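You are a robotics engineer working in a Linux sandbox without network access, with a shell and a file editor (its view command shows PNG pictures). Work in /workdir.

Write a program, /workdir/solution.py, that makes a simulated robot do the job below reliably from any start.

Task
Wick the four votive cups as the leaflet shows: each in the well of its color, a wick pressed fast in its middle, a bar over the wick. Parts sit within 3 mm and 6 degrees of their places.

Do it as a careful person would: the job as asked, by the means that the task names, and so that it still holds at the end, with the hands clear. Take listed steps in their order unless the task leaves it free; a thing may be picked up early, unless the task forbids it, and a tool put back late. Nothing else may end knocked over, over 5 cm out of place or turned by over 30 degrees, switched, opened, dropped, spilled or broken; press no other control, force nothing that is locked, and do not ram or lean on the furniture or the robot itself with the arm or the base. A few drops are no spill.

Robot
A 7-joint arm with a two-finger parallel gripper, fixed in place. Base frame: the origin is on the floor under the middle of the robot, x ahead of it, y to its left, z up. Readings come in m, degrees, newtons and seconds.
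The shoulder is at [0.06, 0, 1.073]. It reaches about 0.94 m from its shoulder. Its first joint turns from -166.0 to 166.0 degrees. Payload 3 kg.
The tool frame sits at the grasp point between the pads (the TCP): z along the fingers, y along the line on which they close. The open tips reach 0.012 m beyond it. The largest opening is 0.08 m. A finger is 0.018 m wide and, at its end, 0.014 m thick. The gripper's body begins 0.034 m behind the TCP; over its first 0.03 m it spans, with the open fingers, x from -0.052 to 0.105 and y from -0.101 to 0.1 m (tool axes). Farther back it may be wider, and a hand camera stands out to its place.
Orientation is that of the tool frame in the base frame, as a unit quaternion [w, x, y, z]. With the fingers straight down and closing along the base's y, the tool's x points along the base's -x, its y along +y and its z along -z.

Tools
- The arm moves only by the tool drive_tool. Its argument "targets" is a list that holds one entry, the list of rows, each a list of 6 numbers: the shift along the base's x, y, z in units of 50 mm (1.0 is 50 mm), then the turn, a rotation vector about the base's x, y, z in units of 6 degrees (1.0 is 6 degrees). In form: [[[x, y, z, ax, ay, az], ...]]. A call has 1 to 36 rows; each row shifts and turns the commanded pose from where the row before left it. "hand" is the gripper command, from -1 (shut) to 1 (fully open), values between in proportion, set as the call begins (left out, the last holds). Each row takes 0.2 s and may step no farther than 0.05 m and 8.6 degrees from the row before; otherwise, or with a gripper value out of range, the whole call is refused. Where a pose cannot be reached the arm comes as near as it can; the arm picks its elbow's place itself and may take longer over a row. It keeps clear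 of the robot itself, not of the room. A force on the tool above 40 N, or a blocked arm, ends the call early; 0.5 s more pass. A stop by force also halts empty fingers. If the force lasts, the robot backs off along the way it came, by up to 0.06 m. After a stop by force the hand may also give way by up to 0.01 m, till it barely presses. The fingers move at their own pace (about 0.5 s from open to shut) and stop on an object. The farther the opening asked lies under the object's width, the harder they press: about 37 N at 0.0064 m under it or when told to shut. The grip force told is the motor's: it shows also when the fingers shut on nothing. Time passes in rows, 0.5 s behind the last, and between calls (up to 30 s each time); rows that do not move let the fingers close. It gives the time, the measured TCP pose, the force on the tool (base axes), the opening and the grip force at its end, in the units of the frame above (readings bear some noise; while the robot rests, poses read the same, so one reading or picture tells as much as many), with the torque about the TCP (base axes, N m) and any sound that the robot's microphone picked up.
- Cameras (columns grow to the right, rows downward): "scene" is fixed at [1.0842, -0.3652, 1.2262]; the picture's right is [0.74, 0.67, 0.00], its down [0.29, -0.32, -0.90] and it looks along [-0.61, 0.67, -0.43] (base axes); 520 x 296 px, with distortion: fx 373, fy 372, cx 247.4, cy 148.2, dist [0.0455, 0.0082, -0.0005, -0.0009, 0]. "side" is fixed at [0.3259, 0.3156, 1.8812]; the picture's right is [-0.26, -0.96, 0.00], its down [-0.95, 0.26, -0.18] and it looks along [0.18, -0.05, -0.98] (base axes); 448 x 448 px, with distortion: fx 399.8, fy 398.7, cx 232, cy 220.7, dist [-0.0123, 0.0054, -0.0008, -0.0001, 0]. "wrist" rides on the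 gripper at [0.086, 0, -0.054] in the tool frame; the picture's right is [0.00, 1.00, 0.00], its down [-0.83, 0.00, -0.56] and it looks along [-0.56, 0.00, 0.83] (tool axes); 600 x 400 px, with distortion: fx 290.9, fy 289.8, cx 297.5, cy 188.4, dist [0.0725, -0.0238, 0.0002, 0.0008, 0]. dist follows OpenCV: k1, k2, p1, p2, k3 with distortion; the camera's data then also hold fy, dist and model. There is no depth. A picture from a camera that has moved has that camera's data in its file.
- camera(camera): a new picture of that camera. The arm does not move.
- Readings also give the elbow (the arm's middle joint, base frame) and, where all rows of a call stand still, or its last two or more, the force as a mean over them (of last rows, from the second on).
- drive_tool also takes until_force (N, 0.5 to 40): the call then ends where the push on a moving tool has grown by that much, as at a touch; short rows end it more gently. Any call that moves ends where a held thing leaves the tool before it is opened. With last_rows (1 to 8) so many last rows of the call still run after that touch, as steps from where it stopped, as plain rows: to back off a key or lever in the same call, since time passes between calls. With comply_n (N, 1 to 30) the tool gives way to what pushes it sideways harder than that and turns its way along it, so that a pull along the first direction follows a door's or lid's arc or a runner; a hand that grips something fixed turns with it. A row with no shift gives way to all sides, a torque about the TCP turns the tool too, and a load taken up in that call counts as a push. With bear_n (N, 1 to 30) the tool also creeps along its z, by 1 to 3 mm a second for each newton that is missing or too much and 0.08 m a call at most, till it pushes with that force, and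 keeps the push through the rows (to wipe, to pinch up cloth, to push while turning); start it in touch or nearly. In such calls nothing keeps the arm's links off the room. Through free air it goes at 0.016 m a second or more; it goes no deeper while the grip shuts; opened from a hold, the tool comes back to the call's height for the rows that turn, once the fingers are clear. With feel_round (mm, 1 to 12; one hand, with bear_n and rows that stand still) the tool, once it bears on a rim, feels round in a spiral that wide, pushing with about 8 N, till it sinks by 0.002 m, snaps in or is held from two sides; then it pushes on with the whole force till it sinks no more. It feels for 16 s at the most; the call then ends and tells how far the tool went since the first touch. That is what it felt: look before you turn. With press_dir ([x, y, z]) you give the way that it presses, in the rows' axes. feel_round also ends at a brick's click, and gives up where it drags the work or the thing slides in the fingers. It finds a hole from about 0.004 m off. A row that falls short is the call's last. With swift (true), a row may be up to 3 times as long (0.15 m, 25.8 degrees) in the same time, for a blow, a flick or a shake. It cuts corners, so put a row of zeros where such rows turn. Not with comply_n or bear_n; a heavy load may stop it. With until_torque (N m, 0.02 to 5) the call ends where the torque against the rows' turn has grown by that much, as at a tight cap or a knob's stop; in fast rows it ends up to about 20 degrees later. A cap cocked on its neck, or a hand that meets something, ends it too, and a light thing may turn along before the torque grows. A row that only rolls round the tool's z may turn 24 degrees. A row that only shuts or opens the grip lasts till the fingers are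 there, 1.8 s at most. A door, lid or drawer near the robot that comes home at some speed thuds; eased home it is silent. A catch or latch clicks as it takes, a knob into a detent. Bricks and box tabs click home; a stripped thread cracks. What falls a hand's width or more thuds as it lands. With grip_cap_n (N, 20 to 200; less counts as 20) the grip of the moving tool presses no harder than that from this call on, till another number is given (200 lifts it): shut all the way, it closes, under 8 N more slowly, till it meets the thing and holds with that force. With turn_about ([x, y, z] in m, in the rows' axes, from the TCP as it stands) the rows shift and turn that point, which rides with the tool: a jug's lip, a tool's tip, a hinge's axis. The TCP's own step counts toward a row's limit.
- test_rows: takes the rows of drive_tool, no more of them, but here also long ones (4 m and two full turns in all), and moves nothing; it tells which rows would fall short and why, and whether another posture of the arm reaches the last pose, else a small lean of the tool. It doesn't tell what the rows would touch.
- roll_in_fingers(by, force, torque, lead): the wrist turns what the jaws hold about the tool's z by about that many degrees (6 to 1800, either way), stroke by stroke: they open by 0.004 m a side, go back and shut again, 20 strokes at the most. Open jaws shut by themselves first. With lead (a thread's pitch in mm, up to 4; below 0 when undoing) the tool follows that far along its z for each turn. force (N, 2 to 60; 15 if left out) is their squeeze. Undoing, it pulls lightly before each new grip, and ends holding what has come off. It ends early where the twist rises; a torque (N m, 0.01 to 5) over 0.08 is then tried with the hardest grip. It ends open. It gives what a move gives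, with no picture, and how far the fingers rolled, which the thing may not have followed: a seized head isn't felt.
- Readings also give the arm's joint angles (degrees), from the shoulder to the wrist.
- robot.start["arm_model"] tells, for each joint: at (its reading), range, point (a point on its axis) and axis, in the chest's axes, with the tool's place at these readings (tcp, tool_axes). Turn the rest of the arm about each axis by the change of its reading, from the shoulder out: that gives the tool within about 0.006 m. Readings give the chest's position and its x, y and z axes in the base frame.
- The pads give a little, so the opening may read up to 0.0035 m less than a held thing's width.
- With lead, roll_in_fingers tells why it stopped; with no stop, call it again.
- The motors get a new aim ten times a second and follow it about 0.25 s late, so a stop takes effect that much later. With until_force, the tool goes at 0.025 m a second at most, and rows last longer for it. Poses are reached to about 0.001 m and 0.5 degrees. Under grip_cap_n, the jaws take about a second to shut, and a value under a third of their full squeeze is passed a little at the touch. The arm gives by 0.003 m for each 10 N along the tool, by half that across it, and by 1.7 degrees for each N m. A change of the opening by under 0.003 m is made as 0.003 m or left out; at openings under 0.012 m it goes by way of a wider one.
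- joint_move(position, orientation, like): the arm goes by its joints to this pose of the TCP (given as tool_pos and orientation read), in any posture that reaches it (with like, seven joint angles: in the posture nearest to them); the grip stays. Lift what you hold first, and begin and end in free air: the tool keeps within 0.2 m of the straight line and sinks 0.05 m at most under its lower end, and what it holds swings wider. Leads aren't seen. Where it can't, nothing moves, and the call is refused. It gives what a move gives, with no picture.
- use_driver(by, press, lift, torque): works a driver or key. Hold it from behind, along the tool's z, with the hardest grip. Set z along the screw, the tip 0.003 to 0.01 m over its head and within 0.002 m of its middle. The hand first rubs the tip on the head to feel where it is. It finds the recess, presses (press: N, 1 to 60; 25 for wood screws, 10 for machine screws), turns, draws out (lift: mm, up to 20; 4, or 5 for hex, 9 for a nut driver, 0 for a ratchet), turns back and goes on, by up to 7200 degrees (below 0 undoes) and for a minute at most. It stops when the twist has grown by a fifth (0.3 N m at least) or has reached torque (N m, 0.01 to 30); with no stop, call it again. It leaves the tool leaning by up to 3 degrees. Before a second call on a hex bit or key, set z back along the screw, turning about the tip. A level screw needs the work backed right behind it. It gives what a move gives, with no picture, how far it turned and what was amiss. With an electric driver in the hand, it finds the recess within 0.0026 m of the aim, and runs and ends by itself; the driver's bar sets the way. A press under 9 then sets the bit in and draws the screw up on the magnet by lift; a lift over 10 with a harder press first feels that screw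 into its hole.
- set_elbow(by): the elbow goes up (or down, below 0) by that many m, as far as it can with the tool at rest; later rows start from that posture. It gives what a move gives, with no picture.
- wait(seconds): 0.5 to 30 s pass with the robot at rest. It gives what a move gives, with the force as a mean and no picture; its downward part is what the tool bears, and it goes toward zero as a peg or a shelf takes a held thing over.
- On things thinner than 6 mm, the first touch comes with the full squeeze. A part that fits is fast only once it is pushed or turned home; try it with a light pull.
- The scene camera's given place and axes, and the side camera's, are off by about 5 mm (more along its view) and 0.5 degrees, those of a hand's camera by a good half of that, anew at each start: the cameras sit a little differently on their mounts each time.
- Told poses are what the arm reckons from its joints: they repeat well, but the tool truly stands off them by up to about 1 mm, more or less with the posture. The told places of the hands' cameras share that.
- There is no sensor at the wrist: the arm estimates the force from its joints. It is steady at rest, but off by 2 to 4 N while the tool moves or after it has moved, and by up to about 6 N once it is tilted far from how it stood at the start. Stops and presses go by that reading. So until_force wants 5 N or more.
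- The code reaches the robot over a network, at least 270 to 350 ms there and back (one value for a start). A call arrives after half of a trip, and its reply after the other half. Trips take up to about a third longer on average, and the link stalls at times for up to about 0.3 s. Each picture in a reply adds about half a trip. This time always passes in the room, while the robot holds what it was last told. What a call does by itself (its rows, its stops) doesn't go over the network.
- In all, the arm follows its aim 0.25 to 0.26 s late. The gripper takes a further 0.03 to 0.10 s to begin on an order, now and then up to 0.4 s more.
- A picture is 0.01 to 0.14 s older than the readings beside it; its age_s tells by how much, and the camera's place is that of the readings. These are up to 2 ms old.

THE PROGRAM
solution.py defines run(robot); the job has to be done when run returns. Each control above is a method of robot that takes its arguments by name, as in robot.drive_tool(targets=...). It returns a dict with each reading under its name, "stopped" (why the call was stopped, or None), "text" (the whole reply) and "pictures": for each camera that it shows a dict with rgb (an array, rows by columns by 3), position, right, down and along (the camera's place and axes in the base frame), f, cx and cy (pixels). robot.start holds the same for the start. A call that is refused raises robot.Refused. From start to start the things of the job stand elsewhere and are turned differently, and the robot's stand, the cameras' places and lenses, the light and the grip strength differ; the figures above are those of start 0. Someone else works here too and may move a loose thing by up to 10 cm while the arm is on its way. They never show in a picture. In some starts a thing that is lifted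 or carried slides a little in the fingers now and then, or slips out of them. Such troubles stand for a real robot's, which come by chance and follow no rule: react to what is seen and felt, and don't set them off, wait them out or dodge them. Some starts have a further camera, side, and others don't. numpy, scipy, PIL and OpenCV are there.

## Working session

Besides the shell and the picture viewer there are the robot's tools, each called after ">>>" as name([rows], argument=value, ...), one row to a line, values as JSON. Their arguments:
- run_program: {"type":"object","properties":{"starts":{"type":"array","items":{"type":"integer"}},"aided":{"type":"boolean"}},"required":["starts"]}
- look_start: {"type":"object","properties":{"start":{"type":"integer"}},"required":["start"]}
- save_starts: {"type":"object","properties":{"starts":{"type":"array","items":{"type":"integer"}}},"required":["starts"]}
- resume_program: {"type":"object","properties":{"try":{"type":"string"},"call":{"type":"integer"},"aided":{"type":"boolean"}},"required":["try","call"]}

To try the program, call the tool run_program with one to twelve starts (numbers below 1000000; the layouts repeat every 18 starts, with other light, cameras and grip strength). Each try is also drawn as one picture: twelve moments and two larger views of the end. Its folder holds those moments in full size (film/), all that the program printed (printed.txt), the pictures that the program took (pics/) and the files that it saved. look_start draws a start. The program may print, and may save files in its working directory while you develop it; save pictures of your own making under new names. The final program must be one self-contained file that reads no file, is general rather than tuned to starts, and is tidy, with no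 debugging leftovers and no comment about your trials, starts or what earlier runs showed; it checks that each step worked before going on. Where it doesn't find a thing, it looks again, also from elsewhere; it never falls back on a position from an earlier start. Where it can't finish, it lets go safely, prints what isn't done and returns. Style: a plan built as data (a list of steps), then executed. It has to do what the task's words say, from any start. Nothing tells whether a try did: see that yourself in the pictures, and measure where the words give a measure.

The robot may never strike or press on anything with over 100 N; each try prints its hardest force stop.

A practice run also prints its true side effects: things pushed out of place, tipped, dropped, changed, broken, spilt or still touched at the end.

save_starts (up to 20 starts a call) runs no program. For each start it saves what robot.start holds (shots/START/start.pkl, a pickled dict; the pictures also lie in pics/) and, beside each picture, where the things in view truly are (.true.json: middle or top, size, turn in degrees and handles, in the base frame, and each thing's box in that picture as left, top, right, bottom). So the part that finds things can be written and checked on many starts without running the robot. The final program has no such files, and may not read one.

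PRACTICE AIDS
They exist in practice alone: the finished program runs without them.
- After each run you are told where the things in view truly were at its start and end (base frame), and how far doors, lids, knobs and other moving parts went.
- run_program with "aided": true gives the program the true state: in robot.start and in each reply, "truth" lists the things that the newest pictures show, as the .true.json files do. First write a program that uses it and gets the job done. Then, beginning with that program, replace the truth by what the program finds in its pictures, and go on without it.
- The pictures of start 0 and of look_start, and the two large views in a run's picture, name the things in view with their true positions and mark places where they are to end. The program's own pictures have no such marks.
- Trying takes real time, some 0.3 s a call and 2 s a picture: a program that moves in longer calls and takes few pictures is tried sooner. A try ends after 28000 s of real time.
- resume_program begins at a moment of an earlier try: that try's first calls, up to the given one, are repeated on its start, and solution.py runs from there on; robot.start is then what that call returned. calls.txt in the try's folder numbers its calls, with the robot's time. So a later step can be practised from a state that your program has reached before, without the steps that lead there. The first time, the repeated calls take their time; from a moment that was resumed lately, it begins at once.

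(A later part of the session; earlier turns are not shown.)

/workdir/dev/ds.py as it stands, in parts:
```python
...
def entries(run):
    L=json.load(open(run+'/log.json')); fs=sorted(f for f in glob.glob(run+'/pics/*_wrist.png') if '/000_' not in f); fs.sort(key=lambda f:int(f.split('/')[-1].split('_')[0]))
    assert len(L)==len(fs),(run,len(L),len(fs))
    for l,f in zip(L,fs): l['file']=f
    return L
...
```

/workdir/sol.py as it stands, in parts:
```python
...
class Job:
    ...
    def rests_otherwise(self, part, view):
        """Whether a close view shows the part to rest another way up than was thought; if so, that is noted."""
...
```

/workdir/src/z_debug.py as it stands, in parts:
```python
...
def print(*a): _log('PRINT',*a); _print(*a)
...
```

>>> run_program(starts=[120,122,126,131], aided=true)

```text
start 120: the program ran to its end; ended at 1402 s after 641 calls; force stops 0; side effects: none; picture: runs/044_start120/film.png
truly, at the start (base frame, m): pouring plate middle [0.016, 0.619, 0.75], turned -79.0 degrees; white votive cup middle [-0.274, 0.671, 0.766], turned 142.0 degrees; votive wick middle [0.156, 0.679, 0.777], turned 160.0 degrees; centering bar middle [0.273, 0.581, 0.747], turned -15.0 degrees; green votive cup middle [-0.153, 0.484, 0.766], turned 32.0 degrees; votive wick middle [0.261, 0.635, 0.777], turned 6.0 degrees; centering bar middle [0.251, 0.496, 0.747], turned 56.0 degrees; blue votive cup middle [-0.309, 0.47, 0.766], turned -48.0 degrees; votive wick middle [0.317, 0.661, 0.777], turned 14.0 degrees; centering bar middle [0.345, 0.546, 0.747], turned 102.0 degrees; red votive cup middle [-0.169, 0.577, 0.766], turned -145.0 degrees; votive wick middle [0.362, 0.657, 0.777], turned -164.0 degrees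; centering bar middle [0.438, 0.592, 0.747], turned 46.0 degrees
truly, at the end (base frame, m): pouring plate middle [0.016, 0.619, 0.75], turned -79.0 degrees; white votive cup middle [0.003, 0.748, 0.778], turned 34.0 degrees; votive wick middle [0.002, 0.748, 0.796], turned 72.0 degrees; centering bar middle [0.019, 0.664, 0.806], turned 11.0 degrees; green votive cup middle [0.02, 0.663, 0.778], turned -85.0 degrees; votive wick middle [0.162, 0.658, 0.745], turned -39.0 degrees; centering bar middle [0.106, 0.397, 0.748], turned -9.0 degrees; blue votive cup middle [-0.054, 0.57, 0.776], turned -169.0 degrees; votive wick middle [0.053, 0.494, 0.795], turned -47.0 degrees; centering bar middle [0.142, 0.505, 0.748], turned 160.0 degrees; red votive cup middle [0.054, 0.494, 0.778], turned 106.0 degrees; votive wick middle [0.019, 0.664, 0.795], turned -169.0 degrees; centering bar middle [0.002, 0.748, 0.806], turned 11.0 degrees
truly, parts that move: blue mailer right inner wall turns from 90 (shut) to 0 (open) degrees: 0 at the start, 0 to 0 on the way, 0 at the end
green cup: the cup slipped out of the fingers
blue cup: the cup slipped out of the fingers
blue cup: no cup could be picked up
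blue cup: no cup could be picked up
blue cup: no cup could be picked up
wick in the green cup: the wick slipped out of the fingers
wick in the red cup: the wick slipped out of the fingers
bar on the green cup: the bar slipped out of the fingers
bar on the red cup: the bar slipped out of the fingers
TIME CAP

start 122: the program ran to its end; ended at 858 s after 378 calls; force stops 0; side effects: none; picture: runs/044_start122/film.png
truly, at the start (base frame, m): pouring plate middle [0.314, 0.509, 0.75], turned -94.0 degrees; white votive cup middle [0.055, 0.381, 0.766], turned -141.0 degrees; votive wick middle [0.48, 0.561, 0.777], turned -14.0 degrees; centering bar middle [0.466, 0.478, 0.747], turned -43.0 degrees; green votive cup middle [0.126, 0.502, 0.766], turned -54.0 degrees; votive wick middle [0.519, 0.601, 0.777], turned -11.0 degrees; centering bar middle [0.593, 0.513, 0.747], turned 83.0 degrees; blue votive cup middle [-0.115, 0.622, 0.766], turned 120.0 degrees; votive wick middle [0.607, 0.696, 0.777], turned -14.0 degrees; centering bar middle [0.548, 0.409, 0.747], turned 85.0 degrees; red votive cup middle [-0.06, 0.371, 0.766], turned -66.0 degrees; votive wick middle [0.718, 0.456, 0.777], turned 4.0 degrees; centering bar middle [0.639, 0.372, 0.747], turned 51.0 degrees
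truly, at the end (base frame, m): pouring plate middle [0.314, 0.509, 0.75], turned -94.0 degrees; white votive cup middle [0.337, 0.637, 0.778], turned 124.0 degrees; votive wick middle [0.336, 0.637, 0.795], turned -65.0 degrees; centering bar middle [0.466, 0.478, 0.747], turned -43.0 degrees; green votive cup middle [0.329, 0.551, 0.778], turned -147.0 degrees; votive wick middle [0.328, 0.551, 0.795], turned -65.0 degrees; centering bar middle [0.593, 0.513, 0.747], turned 83.0 degrees; blue votive cup middle [0.322, 0.465, 0.778], turned 37.0 degrees; votive wick middle [0.168, 0.542, 0.745], turned -39.0 degrees; centering bar middle [0.548, 0.409, 0.747], turned 85.0 degrees; red votive cup middle [0.317, 0.38, 0.778], turned -160.0 degrees; votive wick middle [0.421, 0.466, 0.745], turned -89.0 degrees; centering bar middle [0.328, 0.551, 0.806], turned -5.0 degrees
truly, parts that move: blue mailer right inner wall turns from 90 (shut) to 0 (open) degrees: 0 at the start, 0 to 0 on the way, 0 at the end
green cup: the cup slipped out of the fingers
blue cup: the cup slipped out of the fingers
wick in the green cup: the wick slipped out of the fingers
wick in the blue cup: the wick slipped out of the fingers
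wick in the blue cup: the arm does not get where it should
wick in the blue cup: the arm does not get where it should
wick in the blue cup: the arm does not get where it should
wick in the red cup: the arm does not get where it should
wick in the red cup: the arm does not get where it should
wick in the red cup: the arm does not get where it should
wick in the red cup: the arm does not get where it should
bar on the white cup: the arm does not get where it should
bar on the white cup: the arm does not get where it should
bar on the white cup: the arm does not get where it should
bar on the white cup: the wick slipped out of the fingers
Not done: wick in the blue cup, wick in the red cup, bar on the white cup, bar on the blue cup, bar on the red cup

start 126: the program ran to its end; ended at 1404 s after 463 calls; force stops 0; side effects: vt cup green broken; picture: runs/044_start126/film.png
truly, at the start (base frame, m): pouring plate middle [0.602, 0.407, 0.75], turned 94.0 degrees; white votive cup middle [0.293, 0.68, 0.766], turned 23.0 degrees; votive wick middle [0.762, 0.277, 0.777], turned -44.0 degrees; centering bar middle [0.657, 0.154, 0.747], turned 17.0 degrees; green votive cup middle [0.422, 0.274, 0.766], turned -146.0 degrees; votive wick middle [0.798, 0.257, 0.777], turned -55.0 degrees; centering bar middle [0.862, 0.343, 0.747], turned 164.0 degrees; blue votive cup middle [0.44, 0.625, 0.766], turned -111.0 degrees; votive wick middle [0.838, 0.134, 0.777], turned -11.0 degrees; centering bar middle [0.725, 0.007, 0.747], turned 51.0 degrees; red votive cup middle [0.284, 0.474, 0.766], turned -29.0 degrees; votive wick middle [0.801, 0.091, 0.777], turned -57.0 degrees; centering bar middle [0.689, 0.107, 0.747], turned 54.0 degrees
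truly, at the end (base frame, m): 
truly, parts that move: blue mailer right inner wall turns from 90 (shut) to 0 (open) degrees: 0 at the start, 0 to 0 on the way, 0 at the end; blue mailer right front ear turns from 90 (shut) to 0 (open) degrees: -0 at the start, -0 to -0 on the way, -0 at the end
green cup: the cup slipped out of the fingers
green cup: there is no cup that the hand can get at
green cup: there is no cup that the hand can get at
green cup: there is no cup that the hand can get at
red cup: the cup slipped out of the fingers
red cup: there is no cup that the hand can get at
red cup: there is no cup that the hand can get at
red cup: there is no cup that the hand can get at
wick in the blue cup: the wick slipped out of the fingers
bar on the blue cup: the bar slipped out of the fingers
TIME CAP

start 131: the program ran to its end; ended at 936 s after 468 calls; force stops 0; side effects: none; picture: runs/044_start131/film.png
truly, at the start (base frame, m): pouring plate middle [0.165, 0.588, 0.75], turned -165.0 degrees; white votive cup middle [-0.24, 0.633, 0.766], turned 113.0 degrees; votive wick middle [0.309, 0.722, 0.777], turned -15.0 degrees; centering bar middle [0.415, 0.502, 0.747], turned 90.0 degrees; green votive cup middle [-0.125, 0.729, 0.766], turned -5.0 degrees; votive wick middle [0.408, 0.68, 0.777], turned 7.0 degrees; centering bar middle [0.473, 0.764, 0.747], turned -55.0 degrees; blue votive cup middle [-0.302, 0.519, 0.766], turned 59.0 degrees; votive wick middle [0.408, 0.642, 0.777], turned -3.0 degrees; centering bar middle [0.468, 0.554, 0.747], turned -66.0 degrees; red votive cup middle [-0.085, 0.543, 0.766], turned -169.0 degrees; votive wick middle [0.455, 0.657, 0.777], turned -35.0 degrees; centering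 bar middle [0.518, 0.46, 0.747], turned 110.0 degrees
truly, at the end (base frame, m): pouring plate middle [0.165, 0.588, 0.75], turned -165.0 degrees; white votive cup middle [0.292, 0.61, 0.778], turned 97.0 degrees; votive wick middle [0.293, 0.609, 0.796], turned -16.0 degrees; centering bar middle [0.138, 0.51, 0.761], turned 147.0 degrees; green votive cup middle [0.209, 0.588, 0.778], turned -3.0 degrees; votive wick middle [0.21, 0.589, 0.795], turned -15.0 degrees; centering bar middle [0.127, 0.568, 0.806], turned -76.0 degrees; blue votive cup middle [0.127, 0.567, 0.778], turned 61.0 degrees; votive wick middle [0.083, 0.494, 0.755], turned 2.0 degrees; centering bar middle [0.21, 0.589, 0.806], turned -75.0 degrees; red votive cup middle [0.044, 0.544, 0.778], turned -171.0 degrees; votive wick middle [0.127, 0.568, 0.795], turned -76.0 degrees; centering bar middle [0.293, 0.61, 0.806], turned 105.0 degrees
truly, parts that move: blue mailer right inner wall turns from 90 (shut) to 0 (open) degrees: 0 at the start, 0 to 0 on the way, 0 at the end
green cup: the cup slipped out of the fingers
blue cup: the cup slipped out of the fingers
wick in the green cup: the wick slipped out of the fingers
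wick in the blue cup: the wick slipped out of the fingers
wick in the red cup: there is no wick that the hand can get at
wick in the red cup: there is no wick that the hand can get at
wick in the red cup: there is no wick that the hand can get at
wick in the red cup: there is no wick that the hand can get at
bar on the green cup: the bar slipped out of the fingers
bar on the blue cup: the bar slipped out of the fingers
Not done: wick in the red cup, bar on the red cup
```

```bash
cd /workdir && cat > dev/dl.sh <<'E'
#!/bin/sh
# drop log digest: run dir, from, to
grep -E "DROP|dropped|= rests_otherwise.*True|pick_up|free_spot|STOP|PRINT|> approach|= approach|Traceback|Error|regroup" $1/out.txt | awk -v a=${2:-0} -v b=${3:-99999} '$1>=a && $1<=b' | sed -E 's/ +/ /g' | cut -c1-${4:-200}
E
chmod +x dev/dl.sh; dev/dl.sh runs/044_start120 190 520
```

```text
 197.1 #97 dropped cup blue +
 201.9 #99 dropped cup blue +
 207.3 #101 dropped cup blue +
 212.1 #103 > approach <cup blue [-0.0645 0.5684 0.792 0. ] l0 s0.91 m0> <g 15+0 t0+0 h(0, 0, -0.012) w0.056>
 222.8 #107 dropped cup blue +
 230.9 #111 > approach <cup blue [-0.0636 0.5699 0.792 0. ] l0 s0.92 m0> <g 15+0 t0+0 h(0, 0, -0.012) w0.056>
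 247.2 #119 > approach <cup blue [-0.0653 0.5679 0.792 0. ] l0 s0.92 m0> <g 15+0 t0+0 h(0, 0, -0.012) w0.056>
 257.4 #123 dropped cup blue +
 266.3 #127 > approach <cup blue [-0.0635 0.5699 0.792 0. ] l0 s0.92 m0> <g 15+0 t0+0 h(0, 0, -0.012) w0.056>
 276.7 #131 dropped cup blue +
 284.8 #135 > approach <cup blue [-0.0635 0.5699 0.792 0. ] l0 s0.92 m0> <g 15+0 t0+0 h(0, 0, -0.012) w0.056>
 295.4 #140 > approach <cup blue [-0.0603 0.5673 0.792 0. ] l0 s0.92 m0> <g 15+0 t0+0 h(0, 0, -0.012) w0.056>
 302.9 #144 dropped cup blue +
 311.9 #148 > approach <cup blue [-0.0615 0.57 0.792 0. ] l0 s0.92 m0> <g 15+0 t0+0 h(0, 0, -0.012) w0.056>
 322.4 #152 dropped cup blue +
 331.6 #156 > approach <cup blue [-0.0615 0.57 0.792 0. ] l0 s0.92 m0> <g 15+0 t0+0 h(0, 0, -0.012) w0.056>
 342.0 #160 dropped cup blue +
 351.0 #164 > approach <cup blue [-0.0615 0.57 0.792 0. ] l0 s0.92 m0> <g 15+0 t0+0 h(0, 0, -0.012) w0.056>
 361.5 #168 dropped cup blue +
 370.5 #172 > approach <cup blue [-0.0615 0.57 0.792 0. ] l0 s0.92 m0> <g 15+0 t0+0 h(0, 0, -0.012) w0.056>
 381.1 #176 dropped cup blue +
 390.1 #180 > approach <cup blue [-0.0615 0.57 0.792 0. ] l0 s0.92 m0> <g 15+0 t0+0 h(0, 0, -0.012) w0.056>
 400.6 #184 dropped cup blue +
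 409.4 #188 > approach <cup blue [-0.0615 0.57 0.792 0. ] l0 s0.92 m0> <g 15+0 t0+0 h(0, 0, -0.012) w0.056>
 414.4 #190 PRINT blue cup: no cup could be picked up
 421.3 #193 dropped cup blue +
 430.0 #197 > approach <cup blue [-0.0615 0.57 0.792 0. ] l0 s0.92 m0> <g 15+0 t0+0 h(0, 0, -0.012) w0.056>
 440.8 #202 > approach <cup blue [-0.0608 0.5701 0.792 0. ] l0 s0.92 m0> <g 15+0 t0+0 h(0, 0, -0.012) w0.056>
 455.1 #210 > approach <cup blue [-0.0645 0.5686 0.792 0. ] l0 s0.92 m0> <g 15+0 t0+0 h(0, 0, -0.012) w0.056>
 472.1 #218 > approach <cup blue [-0.0649 0.5681 0.792 0. ] l0 s0.92 m0> <g 15+0 t0+0 h(0, 0, -0.012) w0.056>
 482.7 #222 dropped cup blue +
 491.6 #226 > approach <cup blue [-0.0638 0.5696 0.792 0. ] l0 s0.92 m0> <g 15+0 t0+0 h(0, 0, -0.012) w0.056>
 502.2 #230 dropped cup blue +
 510.9 #234 > approach <cup blue [-0.0616 0.5703 0.792 0. ] l0 s0.92 m0> <g 15+0 t0+0 h(0, 0, -0.012) w0.056>
```

```bash
cd /workdir && awk '$1>=185 && $1<=250' runs/044_start120/out.txt | sed -E 's/ +/ /g' | cut -c1-200; ls runs/044_start120/pics | sed -n '40,60p' | tr '\n' ' '; cat dev/m.py
```

```text
 188.1 #92 STOP None ['heard: thud'] [-0.0199, 0.5707, 0.8959] [0.0, 0.2, 0.3] 0.08 [94.5, 18.9, 3.5, 121.3, -1.7, 40.2, 88.2]
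 188.1 #92 DROP plate cup [-0.0199 0.5707 0.8959 10.9083 -0.1468]
 189.9 #93 PRINT blue cup: the cup slipped out of the fingers
 193.0 #95 > seat_cup blue
 193.0 #95 > search [-0.02 0.5709 0.9254]
 197.1 #97 dropped cup blue +
 201.9 #99 dropped cup blue +
 207.3 #101 dropped cup blue +
 212.1 #103 stock + <cup blue [-0.0645 0.5684 0.792 0. ] l0 s0.91 m0> -
 212.1 #103 > approach <cup blue [-0.0645 0.5684 0.792 0. ] l0 s0.91 m0> <g 15+0 t0+0 h(0, 0, -0.012) w0.056>
 217.4 #105 m cup q0.39 d [ 1.4 0. -0.1 0. -0. 0. ] tool [-3.5 0.5 87.7] err [ -8.2 -0.1 -21.1] tilt 33
 217.4 #105 m cup q0.33 d [ 7.8 50.3 -0.1 180.6 0. 0. ] tool [-16.2 22.2 112. ] err [ -1.8 24.3 -45.3] tilt 33
 217.4 #105 = rests_otherwise <cup blue [-0.0636 0.5699 0.792 0. ] l0 s0.91 m0> -> False
 217.4 #105 m cup q0.39 d [ 1.4 0. -0.1 0. 0. 0. ] tool [-3.5 0.5 87.7] err [ -8.3 -0.1 -21.1] tilt 33
 217.4 #105 < approach -> False
 217.4 #105 > search [-0.0636 0.5699 0.792 0. 0. 0. ]
 222.8 #107 dropped cup blue +
 230.9 #111 > approach <cup blue [-0.0636 0.5699 0.792 0. ] l0 s0.92 m0> <g 15+0 t0+0 h(0, 0, -0.012) w0.056>
 235.8 #113 m cup q0.34 d [ 0.4 -0.3 -0.1 -0. 0. 0. ] tool [-2.7 -1.9 87.4] err [ -7.4 -0.1 -21.1] tilt 33
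 235.8 #113 m cup q0.28 d [ 8.8 -2.2 0. -0.7 0. 0. ] tool [ -3.6 -31. 111.5] err [ 1. -27.9 -45.2] tilt 33
 235.8 #113 = rests_otherwise <cup blue [-0.0618 0.5703 0.792 0. ] l0 s0.92 m0> -> False
 235.8 #113 m cup q0.33 d [ 0.4 -0.3 -0.1 0. 0. 0. ] tool [-2.7 -1.9 87.4] err [ -7.4 -0. -21.1] tilt 33
 235.8 #113 < approach -> False
 235.8 #113 > search [-0.0618 0.5703 0.792 0. 0. 0. ]
 247.2 #119 > approach <cup blue [-0.0653 0.5679 0.792 0. ] l0 s0.92 m0> <g 15+0 t0+0 h(0, 0, -0.012) w0.056>
054_wrist.png 057_wrist.json 057_wrist.png 059_wrist.json 059_wrist.png 063_wrist.json 063_wrist.png 074_wrist.json 074_wrist.png 077_wrist.json 077_wrist.png 079_wrist.json 079_wrist.png 083_wrist.json 083_wrist.png 089_wrist.json 089_wrist.png 091_wrist.json 091_wrist.png 094_wrist.json 094_wrist.png import sys,cv2,numpy as np
# m.py out cols scale files...
out,cols,sc=sys.argv[1],int(sys.argv[2]),float(sys.argv[3])
ims=[]
for f in sys.argv[4:]:
    im=cv2.imread(f); im=cv2.resize(im,None,fx=sc,fy=sc,interpolation=cv2.INTER_CUBIC if sc>1 else cv2.INTER_AREA)
    cv2.putText(im,f.split('/')[-1][:-4],(3,14),0,0.5,(0,255,255),1); ims.append(im)
H=max(i.shape[0] for i in ims);W=max(i.shape[1] for i in ims)
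ims=[cv2.copyMakeBorder(i,0,H-i.shape[0],0,W-i.shape[1],0) for i in ims]
while len(ims)%cols: ims.append(ims[0]*0)
cv2.imwrite(out,np.vstack([np.hstack(ims[i:i+cols]) for i in range(0,len(ims),cols)]))
```

```bash
cd /workdir && python3 dev/m.py /tmp/a.png 2 1 runs/044_start120/pics/{096,098,104,112}_wrist.png; dev/dl.sh runs/044_start126 60 330
```

```text
 64.6 #29 = pick_up <cup white [0.2918 0.6799 0.792 0. ] l0 s0.96 m0> <g 75+0 t0+0 h(0, 0, -0.012) w0.056> -> True
 89.0 #41 > approach <cup green [0.422 0.2755 0.792 0. ] l0 s0.93 m0> <g 30+0 t0+0 h(0, 0, -0.012) w0.056>
 104.1 #50 = pick_up <cup green [0.4217 0.2749 0.792 0. ] l0 s0.93 m0> <g 30+0 t0+0 h(0, 0, -0.012) w0.056> -> True
 111.0 #53 STOP None ['heard: crash, thud'] [0.4213, 0.2748, 0.9297] [1.3, -0.6, 0.3] 0.08 [29.9, 29.6, 6.0, 101.2, 2.5, 104.3, 5.8]
 111.0 #53 DROP topple cup [ 0.4213 0.2748 0.9297 30.1985 -55.1815]
 112.8 #54 PRINT green cup: the cup slipped out of the fingers
 116.9 #57 dropped cup green +
 121.9 #59 dropped cup green +
 127.3 #61 dropped cup green +
 132.1 #63 dropped cup green +
 136.6 #65 dropped cup green +
 142.0 #67 dropped cup green +
 148.1 #69 dropped cup green +
 154.7 #71 dropped cup green +
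 161.8 #73 dropped cup green +
 168.7 #75 dropped cup green +
 176.5 #77 dropped cup green +
 183.7 #79 dropped cup green +
 192.6 #81 dropped cup green +
 201.5 #83 dropped cup green +
 211.1 #85 dropped cup green +
 220.0 #87 dropped cup green +
 230.1 #89 dropped cup green +
 240.1 #91 dropped cup green +
 240.1 #91 PRINT green cup: there is no cup that the hand can get at
 244.3 #93 dropped cup green +
 248.8 #95 dropped cup green +
 254.6 #97 dropped cup green +
 259.6 #99 dropped cup green +
 264.3 #101 dropped cup green +
 268.9 #103 dropped cup green +
 274.1 #105 dropped cup green +
 279.4 #107 dropped cup green +
 285.1 #109 dropped cup green +
 290.9 #111 dropped cup green +
 296.4 #113 dropped cup green +
 302.2 #115 dropped cup green +
 307.9 #117 dropped cup green +
 313.2 #119 dropped cup green +
 318.5 #121 dropped cup green +
 323.8 #123 dropped cup green +
 329.5 #125 dropped cup green +[ WARN:0@0.013] global loadsave.cpp:275 findDecoder imread_('runs/044_start120/pics/096_wrist.png'): can't open/read file: check file path/integrity
Traceback (most recent call last):
  File "/workdir/dev/m.py", line 6, in <module>
    im=cv2.imread(f); im=cv2.resize(im,None,fx=sc,fy=sc,interpolation=cv2.INTER_CUBIC if sc>1 else cv2.INTER_AREA)
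                         ~~~~~~~~~~^^^^^^^^^^^^^^^^^^^^^^^^^^^^^^^^^^^^^^^^^^^^^^^^^^^^^^^^^^^^^^^^^^^^^^^^^^^^^^^
cv2.error: OpenCV(4.12.0) /io/opencv/modules/imgproc/src/resize.cpp:4208: error: (-215:Assertion failed) !ssize.empty() in function 'resize'
```

View /tmp/a.png

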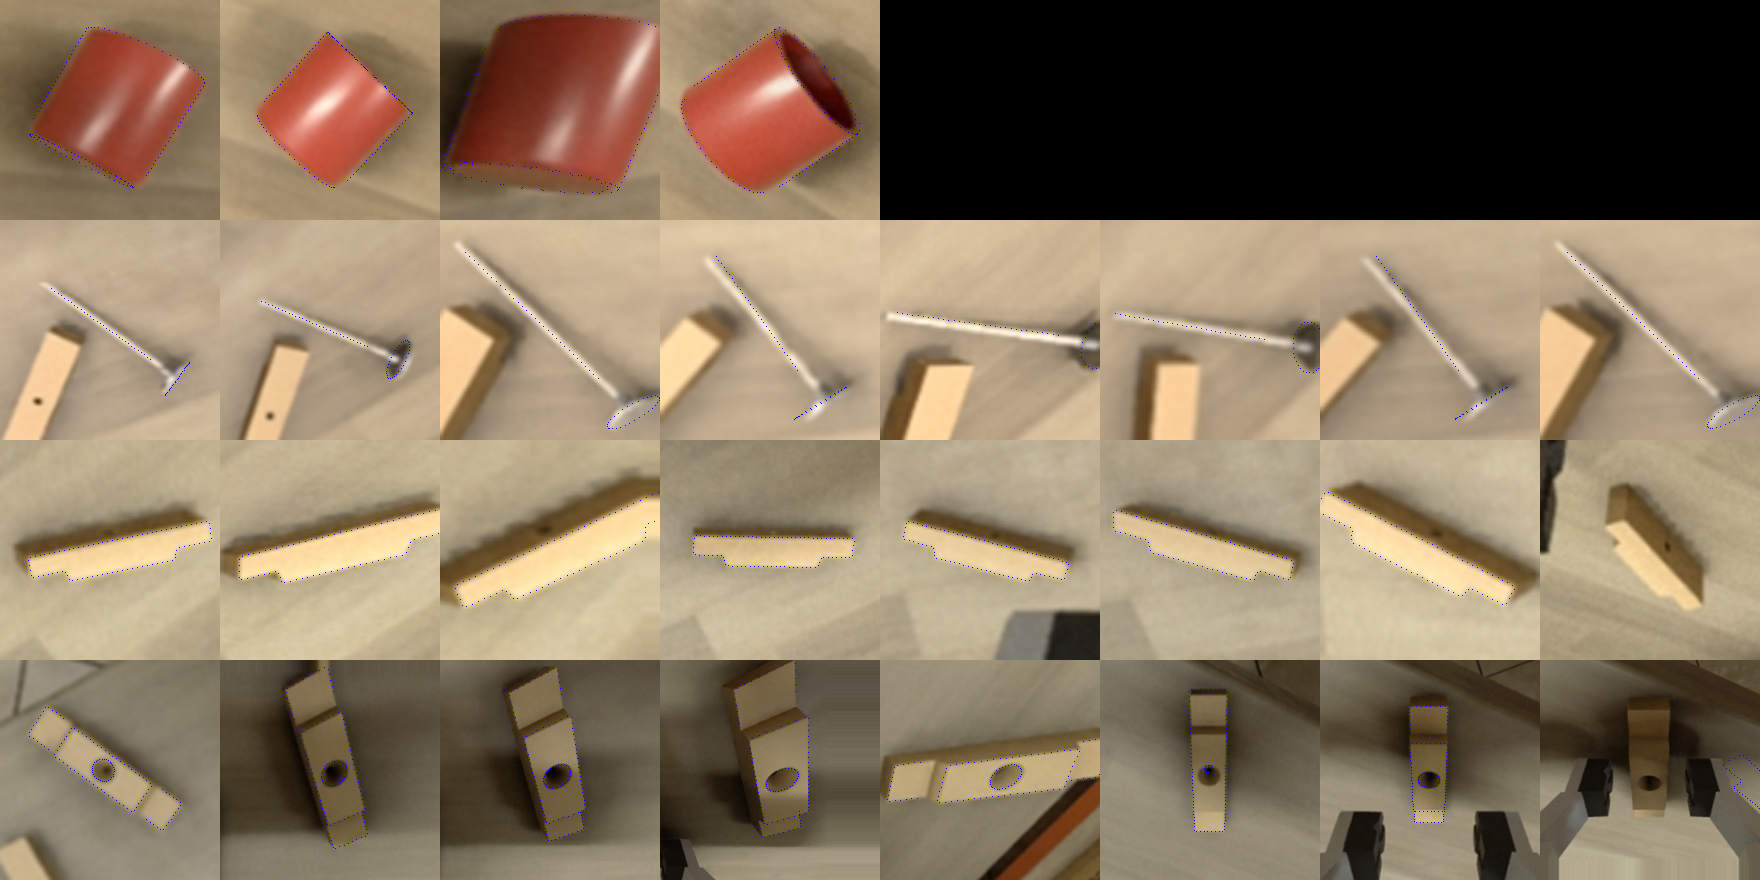

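```bash
cd /workdir && ls runs/044_start120/pics | grep png | sed 's/_wrist.png//' | tr '\n' ' '; echo; sed -n 88,100p runs/044_start120/calls.txt | cut -c1-150; cat dev/ds.py
```

```text
000_scene.png 000_side.png 000 002 005 007 010 012 015 018 020 023 025 029 031 035 041 044 046 054 057 059 063 074 077 079 083 089 091 094 101 104 106 109 122 124 126 129 131 134 136 138 141 143 145 147 150 152 154 157 159 161 164 166 168 170 174 176 178 180 183 185 187 189 192 194 196 198 201 203 205 207 210 212 214 216 218 221 223 225 227 231 233 235 237 239 243 245 247 249 251 254 256 258 260 262 264 267 269 271 273 275 277 280 282 284 286 288 290 293 295 297 299 301 303 306 308 310 312 314 316 318 321 323 325 327 329 332 334 337 339 341 343 345 347 349 352 354 356 358 360 362 364 366 369 371 373 375 377 379 381 383 386 388 390 392 394 396 398 400 402 405 407 409 411 413 415 417 419 421 423 426 428 430 432 435 437 440 446 448 450 455 457 459 462 467 468 470 472 475 482 484 487 500 502 504 506 508 510 512 514 517 519 521 523 525 528 533 534 542 544 547 557 559 561 563 565 568 570 573 576 578 581 584 586 589 592 594 597 601 602 609 611 614 619 621 623 626 628 634 636 638 642 653 655 657 659 662 667 669 671 674 676 679 685 687 689 692 
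88 176.4 s drive_tool
89 177.8 s drive_tool
90 184.3 s drive_tool
91 186.3 s drive_tool
92 188.1 s drive_tool
93 189.9 s drive_tool
94 191.6 s drive_tool
95 193.0 s drive_tool
96 197.1 s drive_tool
97 197.5 s camera
98 201.9 s drive_tool
99 202.3 s camera
100 207.3 s drive_tool
import json,glob,numpy as np,cv2
def entries(run):
    L=json.load(open(run+'/log.json')); fs=sorted(f for f in glob.glob(run+'/pics/*_wrist.png') if '/000_' not in f); fs.sort(key=lambda f:int(f.split('/')[-1].split('_')[0]))
    assert len(L)==len(fs),(run,len(L),len(fs))
    for l,f in zip(L,fs): l['file']=f
    return L
def picture(f):
    d=json.load(open(f.replace('.png','.json'))); d['rgb']=cv2.imread(f)[...,::-1].copy(); return d
RUNS=sorted(glob.glob('runs/033_*')+glob.glob('runs/034_*')+glob.glob('runs/016_*'))
def things(run):
    T={}
    for l in entries(run):
        if l['tag'] in('survey','plate'):
            for t in l['truth']: T[(t['name'],tuple(np.round(t['centre'],2)))]=t
    return list(T.values())
```

```bash
cd /workdir && cat > dev/at.py <<'E'
# at.py run cols scale t1 t2 ... : montage of the pictures nearest to these times
import sys,subprocess; sys.path.insert(0,'dev'); import ds
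run=sys.argv[1]; L=ds.entries(run)
fs=[min(L,key=lambda l:abs(l['time_s']-float(t)))['file'] for t in sys.argv[4:]]
print(fs); subprocess.run(['python3','dev/m.py','/tmp/a.png',sys.argv[2],sys.argv[3],*fs])
E
python3 dev/at.py runs/044_start120 2 1 197 212 217 236; grep -B1 -A1 "DROP topple cup" runs/044_start1*/out.txt | grep -E "STOP|DROP" | sed -E 's/ +/ /g' | cut -c1-170; grep -h -E "DROP (topple|plate) cup" -B1 runs/043*/out.txt | grep -E "STOP|DROP" | sed -E 's/ +/ /g' | cut -c1-100 | grep STOP
```

```text
['runs/044_start120/pics/122_wrist.png', 'runs/044_start120/pics/129_wrist.png', 'runs/044_start120/pics/131_wrist.png', 'runs/044_start120/pics/141_wrist.png']
runs/044_start120/out.txt- 114.2 #54 STOP None ['heard: thud'] [-0.126, 0.5259, 0.9301] [-0.1, -0.5, -0.7] 0.0796 [91.9, 52.8, 16.6, 65.7, 9.5, 119.8, 24.8]
runs/044_start120/out.txt: 114.2 #54 DROP topple cup [ -0.126 0.5259 0.9301 84.8003 -61.0111]
runs/044_start122/out.txt- 149.1 #70 STOP None ['heard: thud'] [0.1571, 0.5145, 0.9296] [-0.2, -0.5, -1.0] 0.0797 [61.3, 42.2, 17.3, 82.2, 4.0, 110.5, 18.0]
runs/044_start122/out.txt: 149.1 #70 DROP topple cup [ 0.1571 0.5145 0.9296 61.6866 -55.6008]
runs/044_start126/out.txt- 111.0 #53 STOP None ['heard: crash, thud'] [0.4213, 0.2748, 0.9297] [1.3, -0.6, 0.3] 0.08 [29.9, 29.6, 6.0, 101.2, 2.5, 104.3, 5.8]
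runs/044_start126/out.txt: 111.0 #53 DROP topple cup [ 0.4213 0.2748 0.9297 30.1985 -55.1815]
runs/044_start131/out.txt- 109.3 #52 STOP None ['heard: thud'] [-0.0633, 0.7182, 0.8955] [0.6, -0.2, 0.7] 0.0798 [90.5, 43.9, 12.3, 80.3, -9.8, 57.1, 12.5]
runs/044_start131/out.txt: 109.3 #52 DROP topple cup [-0.0633 0.7182 0.8955 92.2684 -0.3208]
 116.5 #56 STOP None ['heard: thud'] [-0.1047, 0.5529, 0.9308] [0.3, -0.3, 0.3] 0.0796 [87.0, 52.5, 
 198.8 #95 STOP None ['heard: thud'] [-0.02, 0.5704, 0.8956] [0.1, 0.0, 0.2] 0.08 [95.4, 18.8, 2.6, 
 112.0 #54 STOP None ['heard: thud'] [0.2678, 0.4969, 0.9299] [0.0, 0.6, -1.1] 0.0798 [145.0, 26.8, 
 229.2 #111 STOP None ['heard: thud'] [0.4162, 0.5602, 0.8961] [-1.2, 0.0, -1.1] 0.0798 [40.6, 33.2,
 151.2 #69 STOP None ['heard: thud'] [0.1418, 0.5079, 0.9298] [-0.4, -0.4, -1.2] 0.0797 [64.2, 50.4,
 122.3 #54 STOP None ['heard: thud'] [-0.2018, 0.5652, 0.8824] [-1.5, -1.2, 0.5] 0.0795 [102.5, 27.4
 108.5 #53 STOP None ['heard: thud'] [0.1812, 0.4335, 0.9304] [1.0, -0.3, 2.0] 0.0799 [69.5, 29.1, 5
 203.0 #103 STOP None ['heard: thud'] [0.0466, 0.5628, 0.8959] [0.0, -1.1, 0.9] 0.0799 [74.6, 17.6, 
 105.4 #52 STOP None ['heard: thud'] [0.1636, 0.5799, 0.8956] [0.4, -0.9, -2.1] 0.0799 [66.0, 21.2, 
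 240.5 #126 STOP None ['heard: thud'] [0.2278, 0.6677, 0.8961] [-0.9, -1.1, -1.4] 0.0797 [68.2, 36.1
 112.1 #52 STOP None ['heard: thud'] [0.4215, 0.2748, 0.9299] [0.2, 0.7, 2.0] 0.0798 [29.7, 37.0, 6.
 212.1 #98 STOP None ['heard: thud'] [0.1767, 0.6379, 0.9308] [0.5, -2.1, 1.5] 0.0799 [8.6, 55.8, 70
 283.6 #136 STOP None ['heard: thud'] [0.1804, 0.4624, 0.8959] [-2.3, -1.2, -1.6] 0.0799 [56.2, 5.6,
 110.2 #53 STOP None ['heard: thud'] [0.1107, 0.5749, 0.9299] [0.7, 0.8, 1.5] 0.08 [86.9, 59.8, 16.2
 181.1 #88 STOP None ['heard: thud'] [0.3224, 0.5333, 0.8955] [0.0, -0.1, -1.5] 0.0799 [72.0, 21.5, 
 244.7 #124 STOP None ['heard: thud'] [0.3943, 0.6179, 0.8955] [-1.5, 0.5, -0.1] 0.0799 [71.6, 38.7,
 110.7 #52 STOP None ['heard: thud'] [0.2615, 0.5932, 0.9296] [-0.4, -2.8, 0.0] 0.0798 [125.4, 56.9,
 109.5 #51 STOP None ['heard: thud'] [-0.1248, 0.7297, 0.882] [1.2, -1.5, 0.4] 0.0798 [95.2, 50.4, 1
 182.0 #89 STOP None ['heard: thud'] [0.123, 0.5834, 0.8963] [0.2, -0.2, 0.9] 0.0795 [64.3, 21.5, 20
```

View /tmp/a.png

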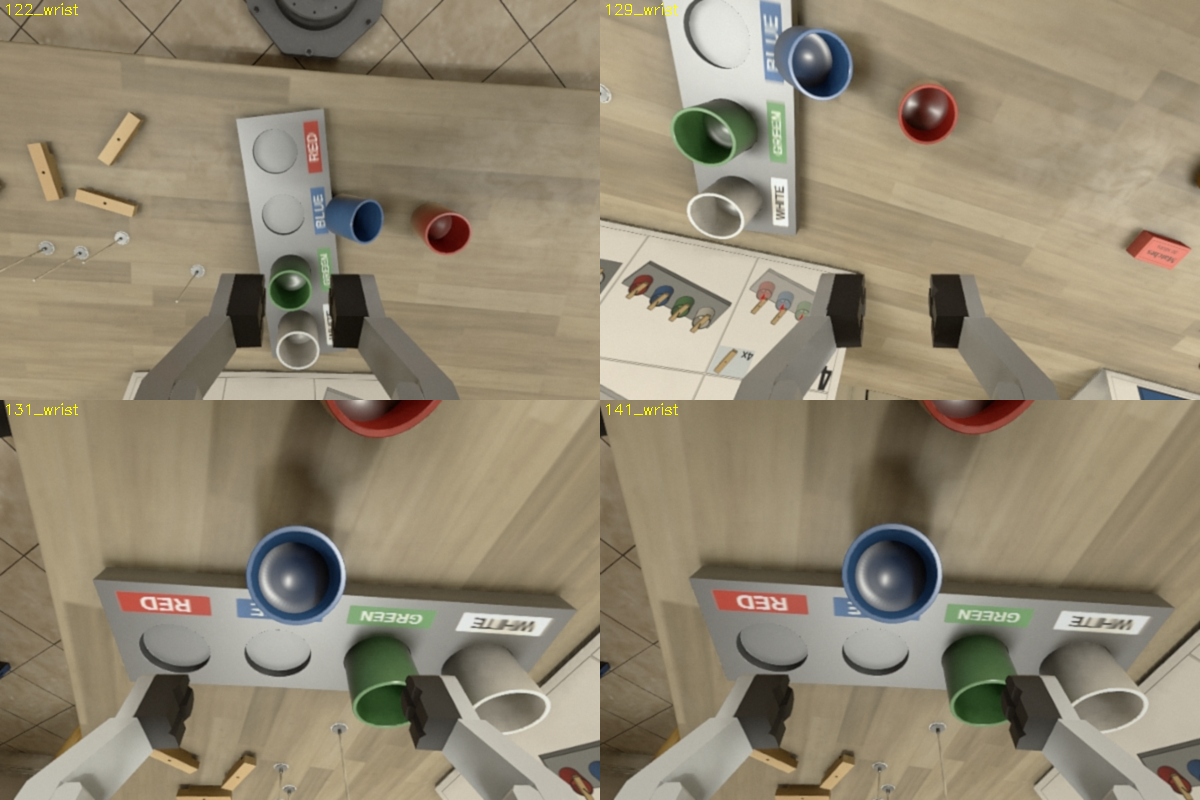

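```bash
cd /workdir && dev/dl.sh runs/044_start120 860 1400 170 | grep -v "dropped cup"; echo; grep -l "> find_plate_again" runs/*/out.txt | tr '\n' ' '
```

```text
 861.8 #382 > approach <cup red [-0.1689 0.5755 0.792 0. ] l0 s0.98 m0> <g 120+0 t0+0 h(0, 0, -0.012) w0.056>
 878.7 #391 = pick_up <cup red [-0.169 0.5756 0.792 0. ] l0 s0.98 m0> <g 120+0 t0+0 h(0, 0, -0.012) w0.056> -> True
 901.9 #403 > approach <wick [0.1545 0.6791 0.74 0. ] l0 s0.92 m0> <g 75+0 t0+0 h(0, 0, 0.067) w0.0024>
 918.5 #412 = pick_up <wick [0.1544 0.6784 0.74 0. ] l0 s0.92 m0> <g 75+0 t0+0 h(0, 0, 0.067) w0.0024> -> True
 942.8 #427 > approach <wick [0.2604 0.6343 0.74 0. ] l0 s0.94 m0> <g 75+0 t0+0 h(0, 0, 0.067) w0.0024>
 959.1 #436 = pick_up <wick [0.26 0.6343 0.74 0. ] l0 s0.94 m0> <g 75+0 t0+0 h(0, 0, 0.067) w0.0024> -> True
 969.4 #439 STOP None ['heard: thud'] [0.141, 0.6596, 0.915] [2.0, -1.6, 1.3] 0.08 [22.4, 70.3, 78.5, 121.1, -135.8, 84.5, 110.1]
 969.4 #439 DROP topple wick [ 0.141 0.6596 0.915 43.1981 57.6329]
 971.2 #440 PRINT wick in the green cup: the wick slipped out of the fingers
 981.0 #444 = regroup -> None
 983.6 #446 dropped wick None + <wick [ 0.1852 0.686 0.7497 318.0624] l97 s0.93 m0>err [-1.6 0.3 17.2] tilt 96 <wick [ 0.6857 0.6165 0.7497 322.3068] l97 s0.70 m0>err [30
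1051.2 #466 > approach <wick [0.3612 0.656 0.74 0. ] l0 s0.90 m0> <g 30+0 t0+0 h(0, 0, 0.067) w0.0024>
1069.2 #475 = pick_up <wick [0.361 0.656 0.74 0. ] l0 s0.91 m0> <g 30+0 t0+0 h(0, 0, 0.067) w0.0024> -> True
1088.5 #484 > approach <wick [0.315 0.6608 0.74 0. ] l0 s0.92 m0> <g 75+0 t0+0 h(0, 0, 0.067) w0.0024>
1105.0 #493 = pick_up <wick [0.3159 0.6597 0.74 0. ] l0 s0.92 m0> <g 75+0 t0+0 h(0, 0, 0.067) w0.0024> -> True
1114.1 #496 STOP None ['heard: thud'] [0.1211, 0.5084, 0.9146] [0.6, 1.0, 1.4] 0.0796 [88.9, 7.7, -5.8, 134.7, 1.6, 37.5, 71.0]
1114.1 #496 DROP plate wick [ 0.1211 0.5084 0.9146 10.9076 -0.0923]
1115.9 #497 PRINT wick in the red cup: the wick slipped out of the fingers
1122.3 #501 dropped wick None + <wick [ 0.8027 0.8731 0.7498 318.9494] l97 s0.74 m0>err [616.2 187. 17.3] tilt 96 <wick [ 0.7996 0.3941 0.7498 367.8061] l97 s0.64 m0>err 
1128.7 #503 dropped wick None + <wick [ 0.9531 0.2309 0.74 255.9996] l0 s0.73 m0>err [ 831.1 -278.1 37.5] tilt 0 <wick [ 0.8287 0.1363 0.7498 226.4133] l97 s0.66 m0>err [
1135.8 #505 dropped wick None + <wick [ 0.6861 0.6173 0.7498 322.3964] l97 s0.73 m0>err [501.4 -70.2 17.2] tilt 96
1142.1 #507 dropped wick None + <wick [ 0.2786 0.2898 0.7498 138.253 ] l97 s0.71 m0>err [ 181.4 -191.4 5.2] tilt 0 <wick [ 0.3149 0.2533 0.7498 405.9596] l97 s0.69 m0>err
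1148.8 #509 dropped wick None + <wick [ 0.4012 0.305 0.7498 228.2203] l97 s0.85 m0>err [ 251.5 -179.3 5.2] tilt 0 <wick [ 0.3323 0.2306 0.7498 139.074 ] l97 s0.73 m0>err 
1148.8 #509 > approach <wick [0.121 0.5102 0.74 0. ] l0 s0.74 m0> <g 30+0 t0+0 h(0, 0, 0.067) w0.0024>
1169.2 #517 > approach <wick [0.121 0.5088 0.74 0. ] l0 s0.89 m0> <g 30+0 t0+0 h(0, 0, 0.067) w0.0024>
1183.1 #525 > approach <wick [0.1207 0.5091 0.74 0. ] l0 s0.89 m0> <g 30+0 t0+0 h(0, 0, 0.067) w0.0024>
1196.9 #533 > approach <wick [0.1207 0.5087 0.74 0. ] l0 s0.89 m0> <g 30+0 t0+0 h(0, 0, 0.067) w0.0024>
1211.3 #542 = pick_up <wick [0.1208 0.5088 0.74 0. ] l0 s0.89 m0> <g 30+0 t0+0 h(0, 0, 0.067) w0.0024> -> True
1224.3 #549 > approach <bar [ 0.4361 0.5917 0.754 46. ] l0 s0.95 m0> <g 0+0 t0+0 h(0, 0, 0.0055) w0.016>
1240.9 #558 = pick_up <bar [ 0.436 0.5913 0.754 46.1806] l0 s0.95 m0> <g 0+0 t0+0 h(0, 0, 0.0055) w0.016> -> True
1272.2 #576 > approach <bar [ 0.2496 0.4954 0.754 56. ] l0 s0.96 m0> <g 0+0 t0+0 h(0, 0, 0.0055) w0.016>
1288.9 #585 = pick_up <bar [ 0.2497 0.4951 0.754 55.6854] l0 s0.96 m0> <g 0+0 t0+0 h(0, 0, 0.0055) w0.016> -> True
1298.8 #589 STOP None ['heard: thud'] [0.1873, 0.5608, 0.8994] [1.7, 0.7, 0.5] 0.08 [63.3, 43.3, 2.8, 84.2, 31.2, 98.5, 5.6]
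1298.8 #589 DROP topple bar [ 0.1873 0.5608 0.8994 41.0254 -54.6981]
1300.7 #590 PRINT bar on the green cup: the bar slipped out of the fingers
1307.2 #594 dropped bar None + <bar [0.1075 0.7929 0.748 0.2111] l90 s0.73 m0>err [105.5 51.9 -65. ] tilt 0 <bar [ 0.6384 0.5683 0.748 227.9597] l90 s0.62 m0>err [298.6 1
1313.3 #596 dropped bar None + <bar [ 0.1041 0.391 0.748 351.0369] l90 s0.98 m0>err [-0.8 0.9 -8. ] tilt 90 <bar [ 0.6664 0.5142 0.74 48.4031] l180 s0.66 m0>err [321.4 -3
1313.3 #596 > approach <bar [ 0.2712 0.5815 0.754 166. ] l0 s0.95 m0> <g 180+0 t0+0 h(0, 0, 0.0055) w0.016>
1334.5 #605 = pick_up <bar [ 0.2712 0.5816 0.754 165.239 ] l0 s0.95 m0> <g 180+0 t0+0 h(0, 0, 0.0055) w0.016> -> True
1365.5 #625 > approach <bar [ 0.3436 0.5464 0.754 102. ] l0 s0.94 m0> <g 0+0 t0+0 h(0, 0, 0.0055) w0.016>
1383.5 #634 = pick_up <bar [ 0.3443 0.5451 0.754 102.3307] l0 s0.94 m0> <g 0+0 t0+0 h(0, 0, 0.0055) w0.016> -> True
1392.7 #637 DROP plate bar [ 0.0858 0.5028 0.8844 10.7827 -0.0925]
1394.6 #638 PRINT bar on the red cup: the bar slipped out of the fingers
```

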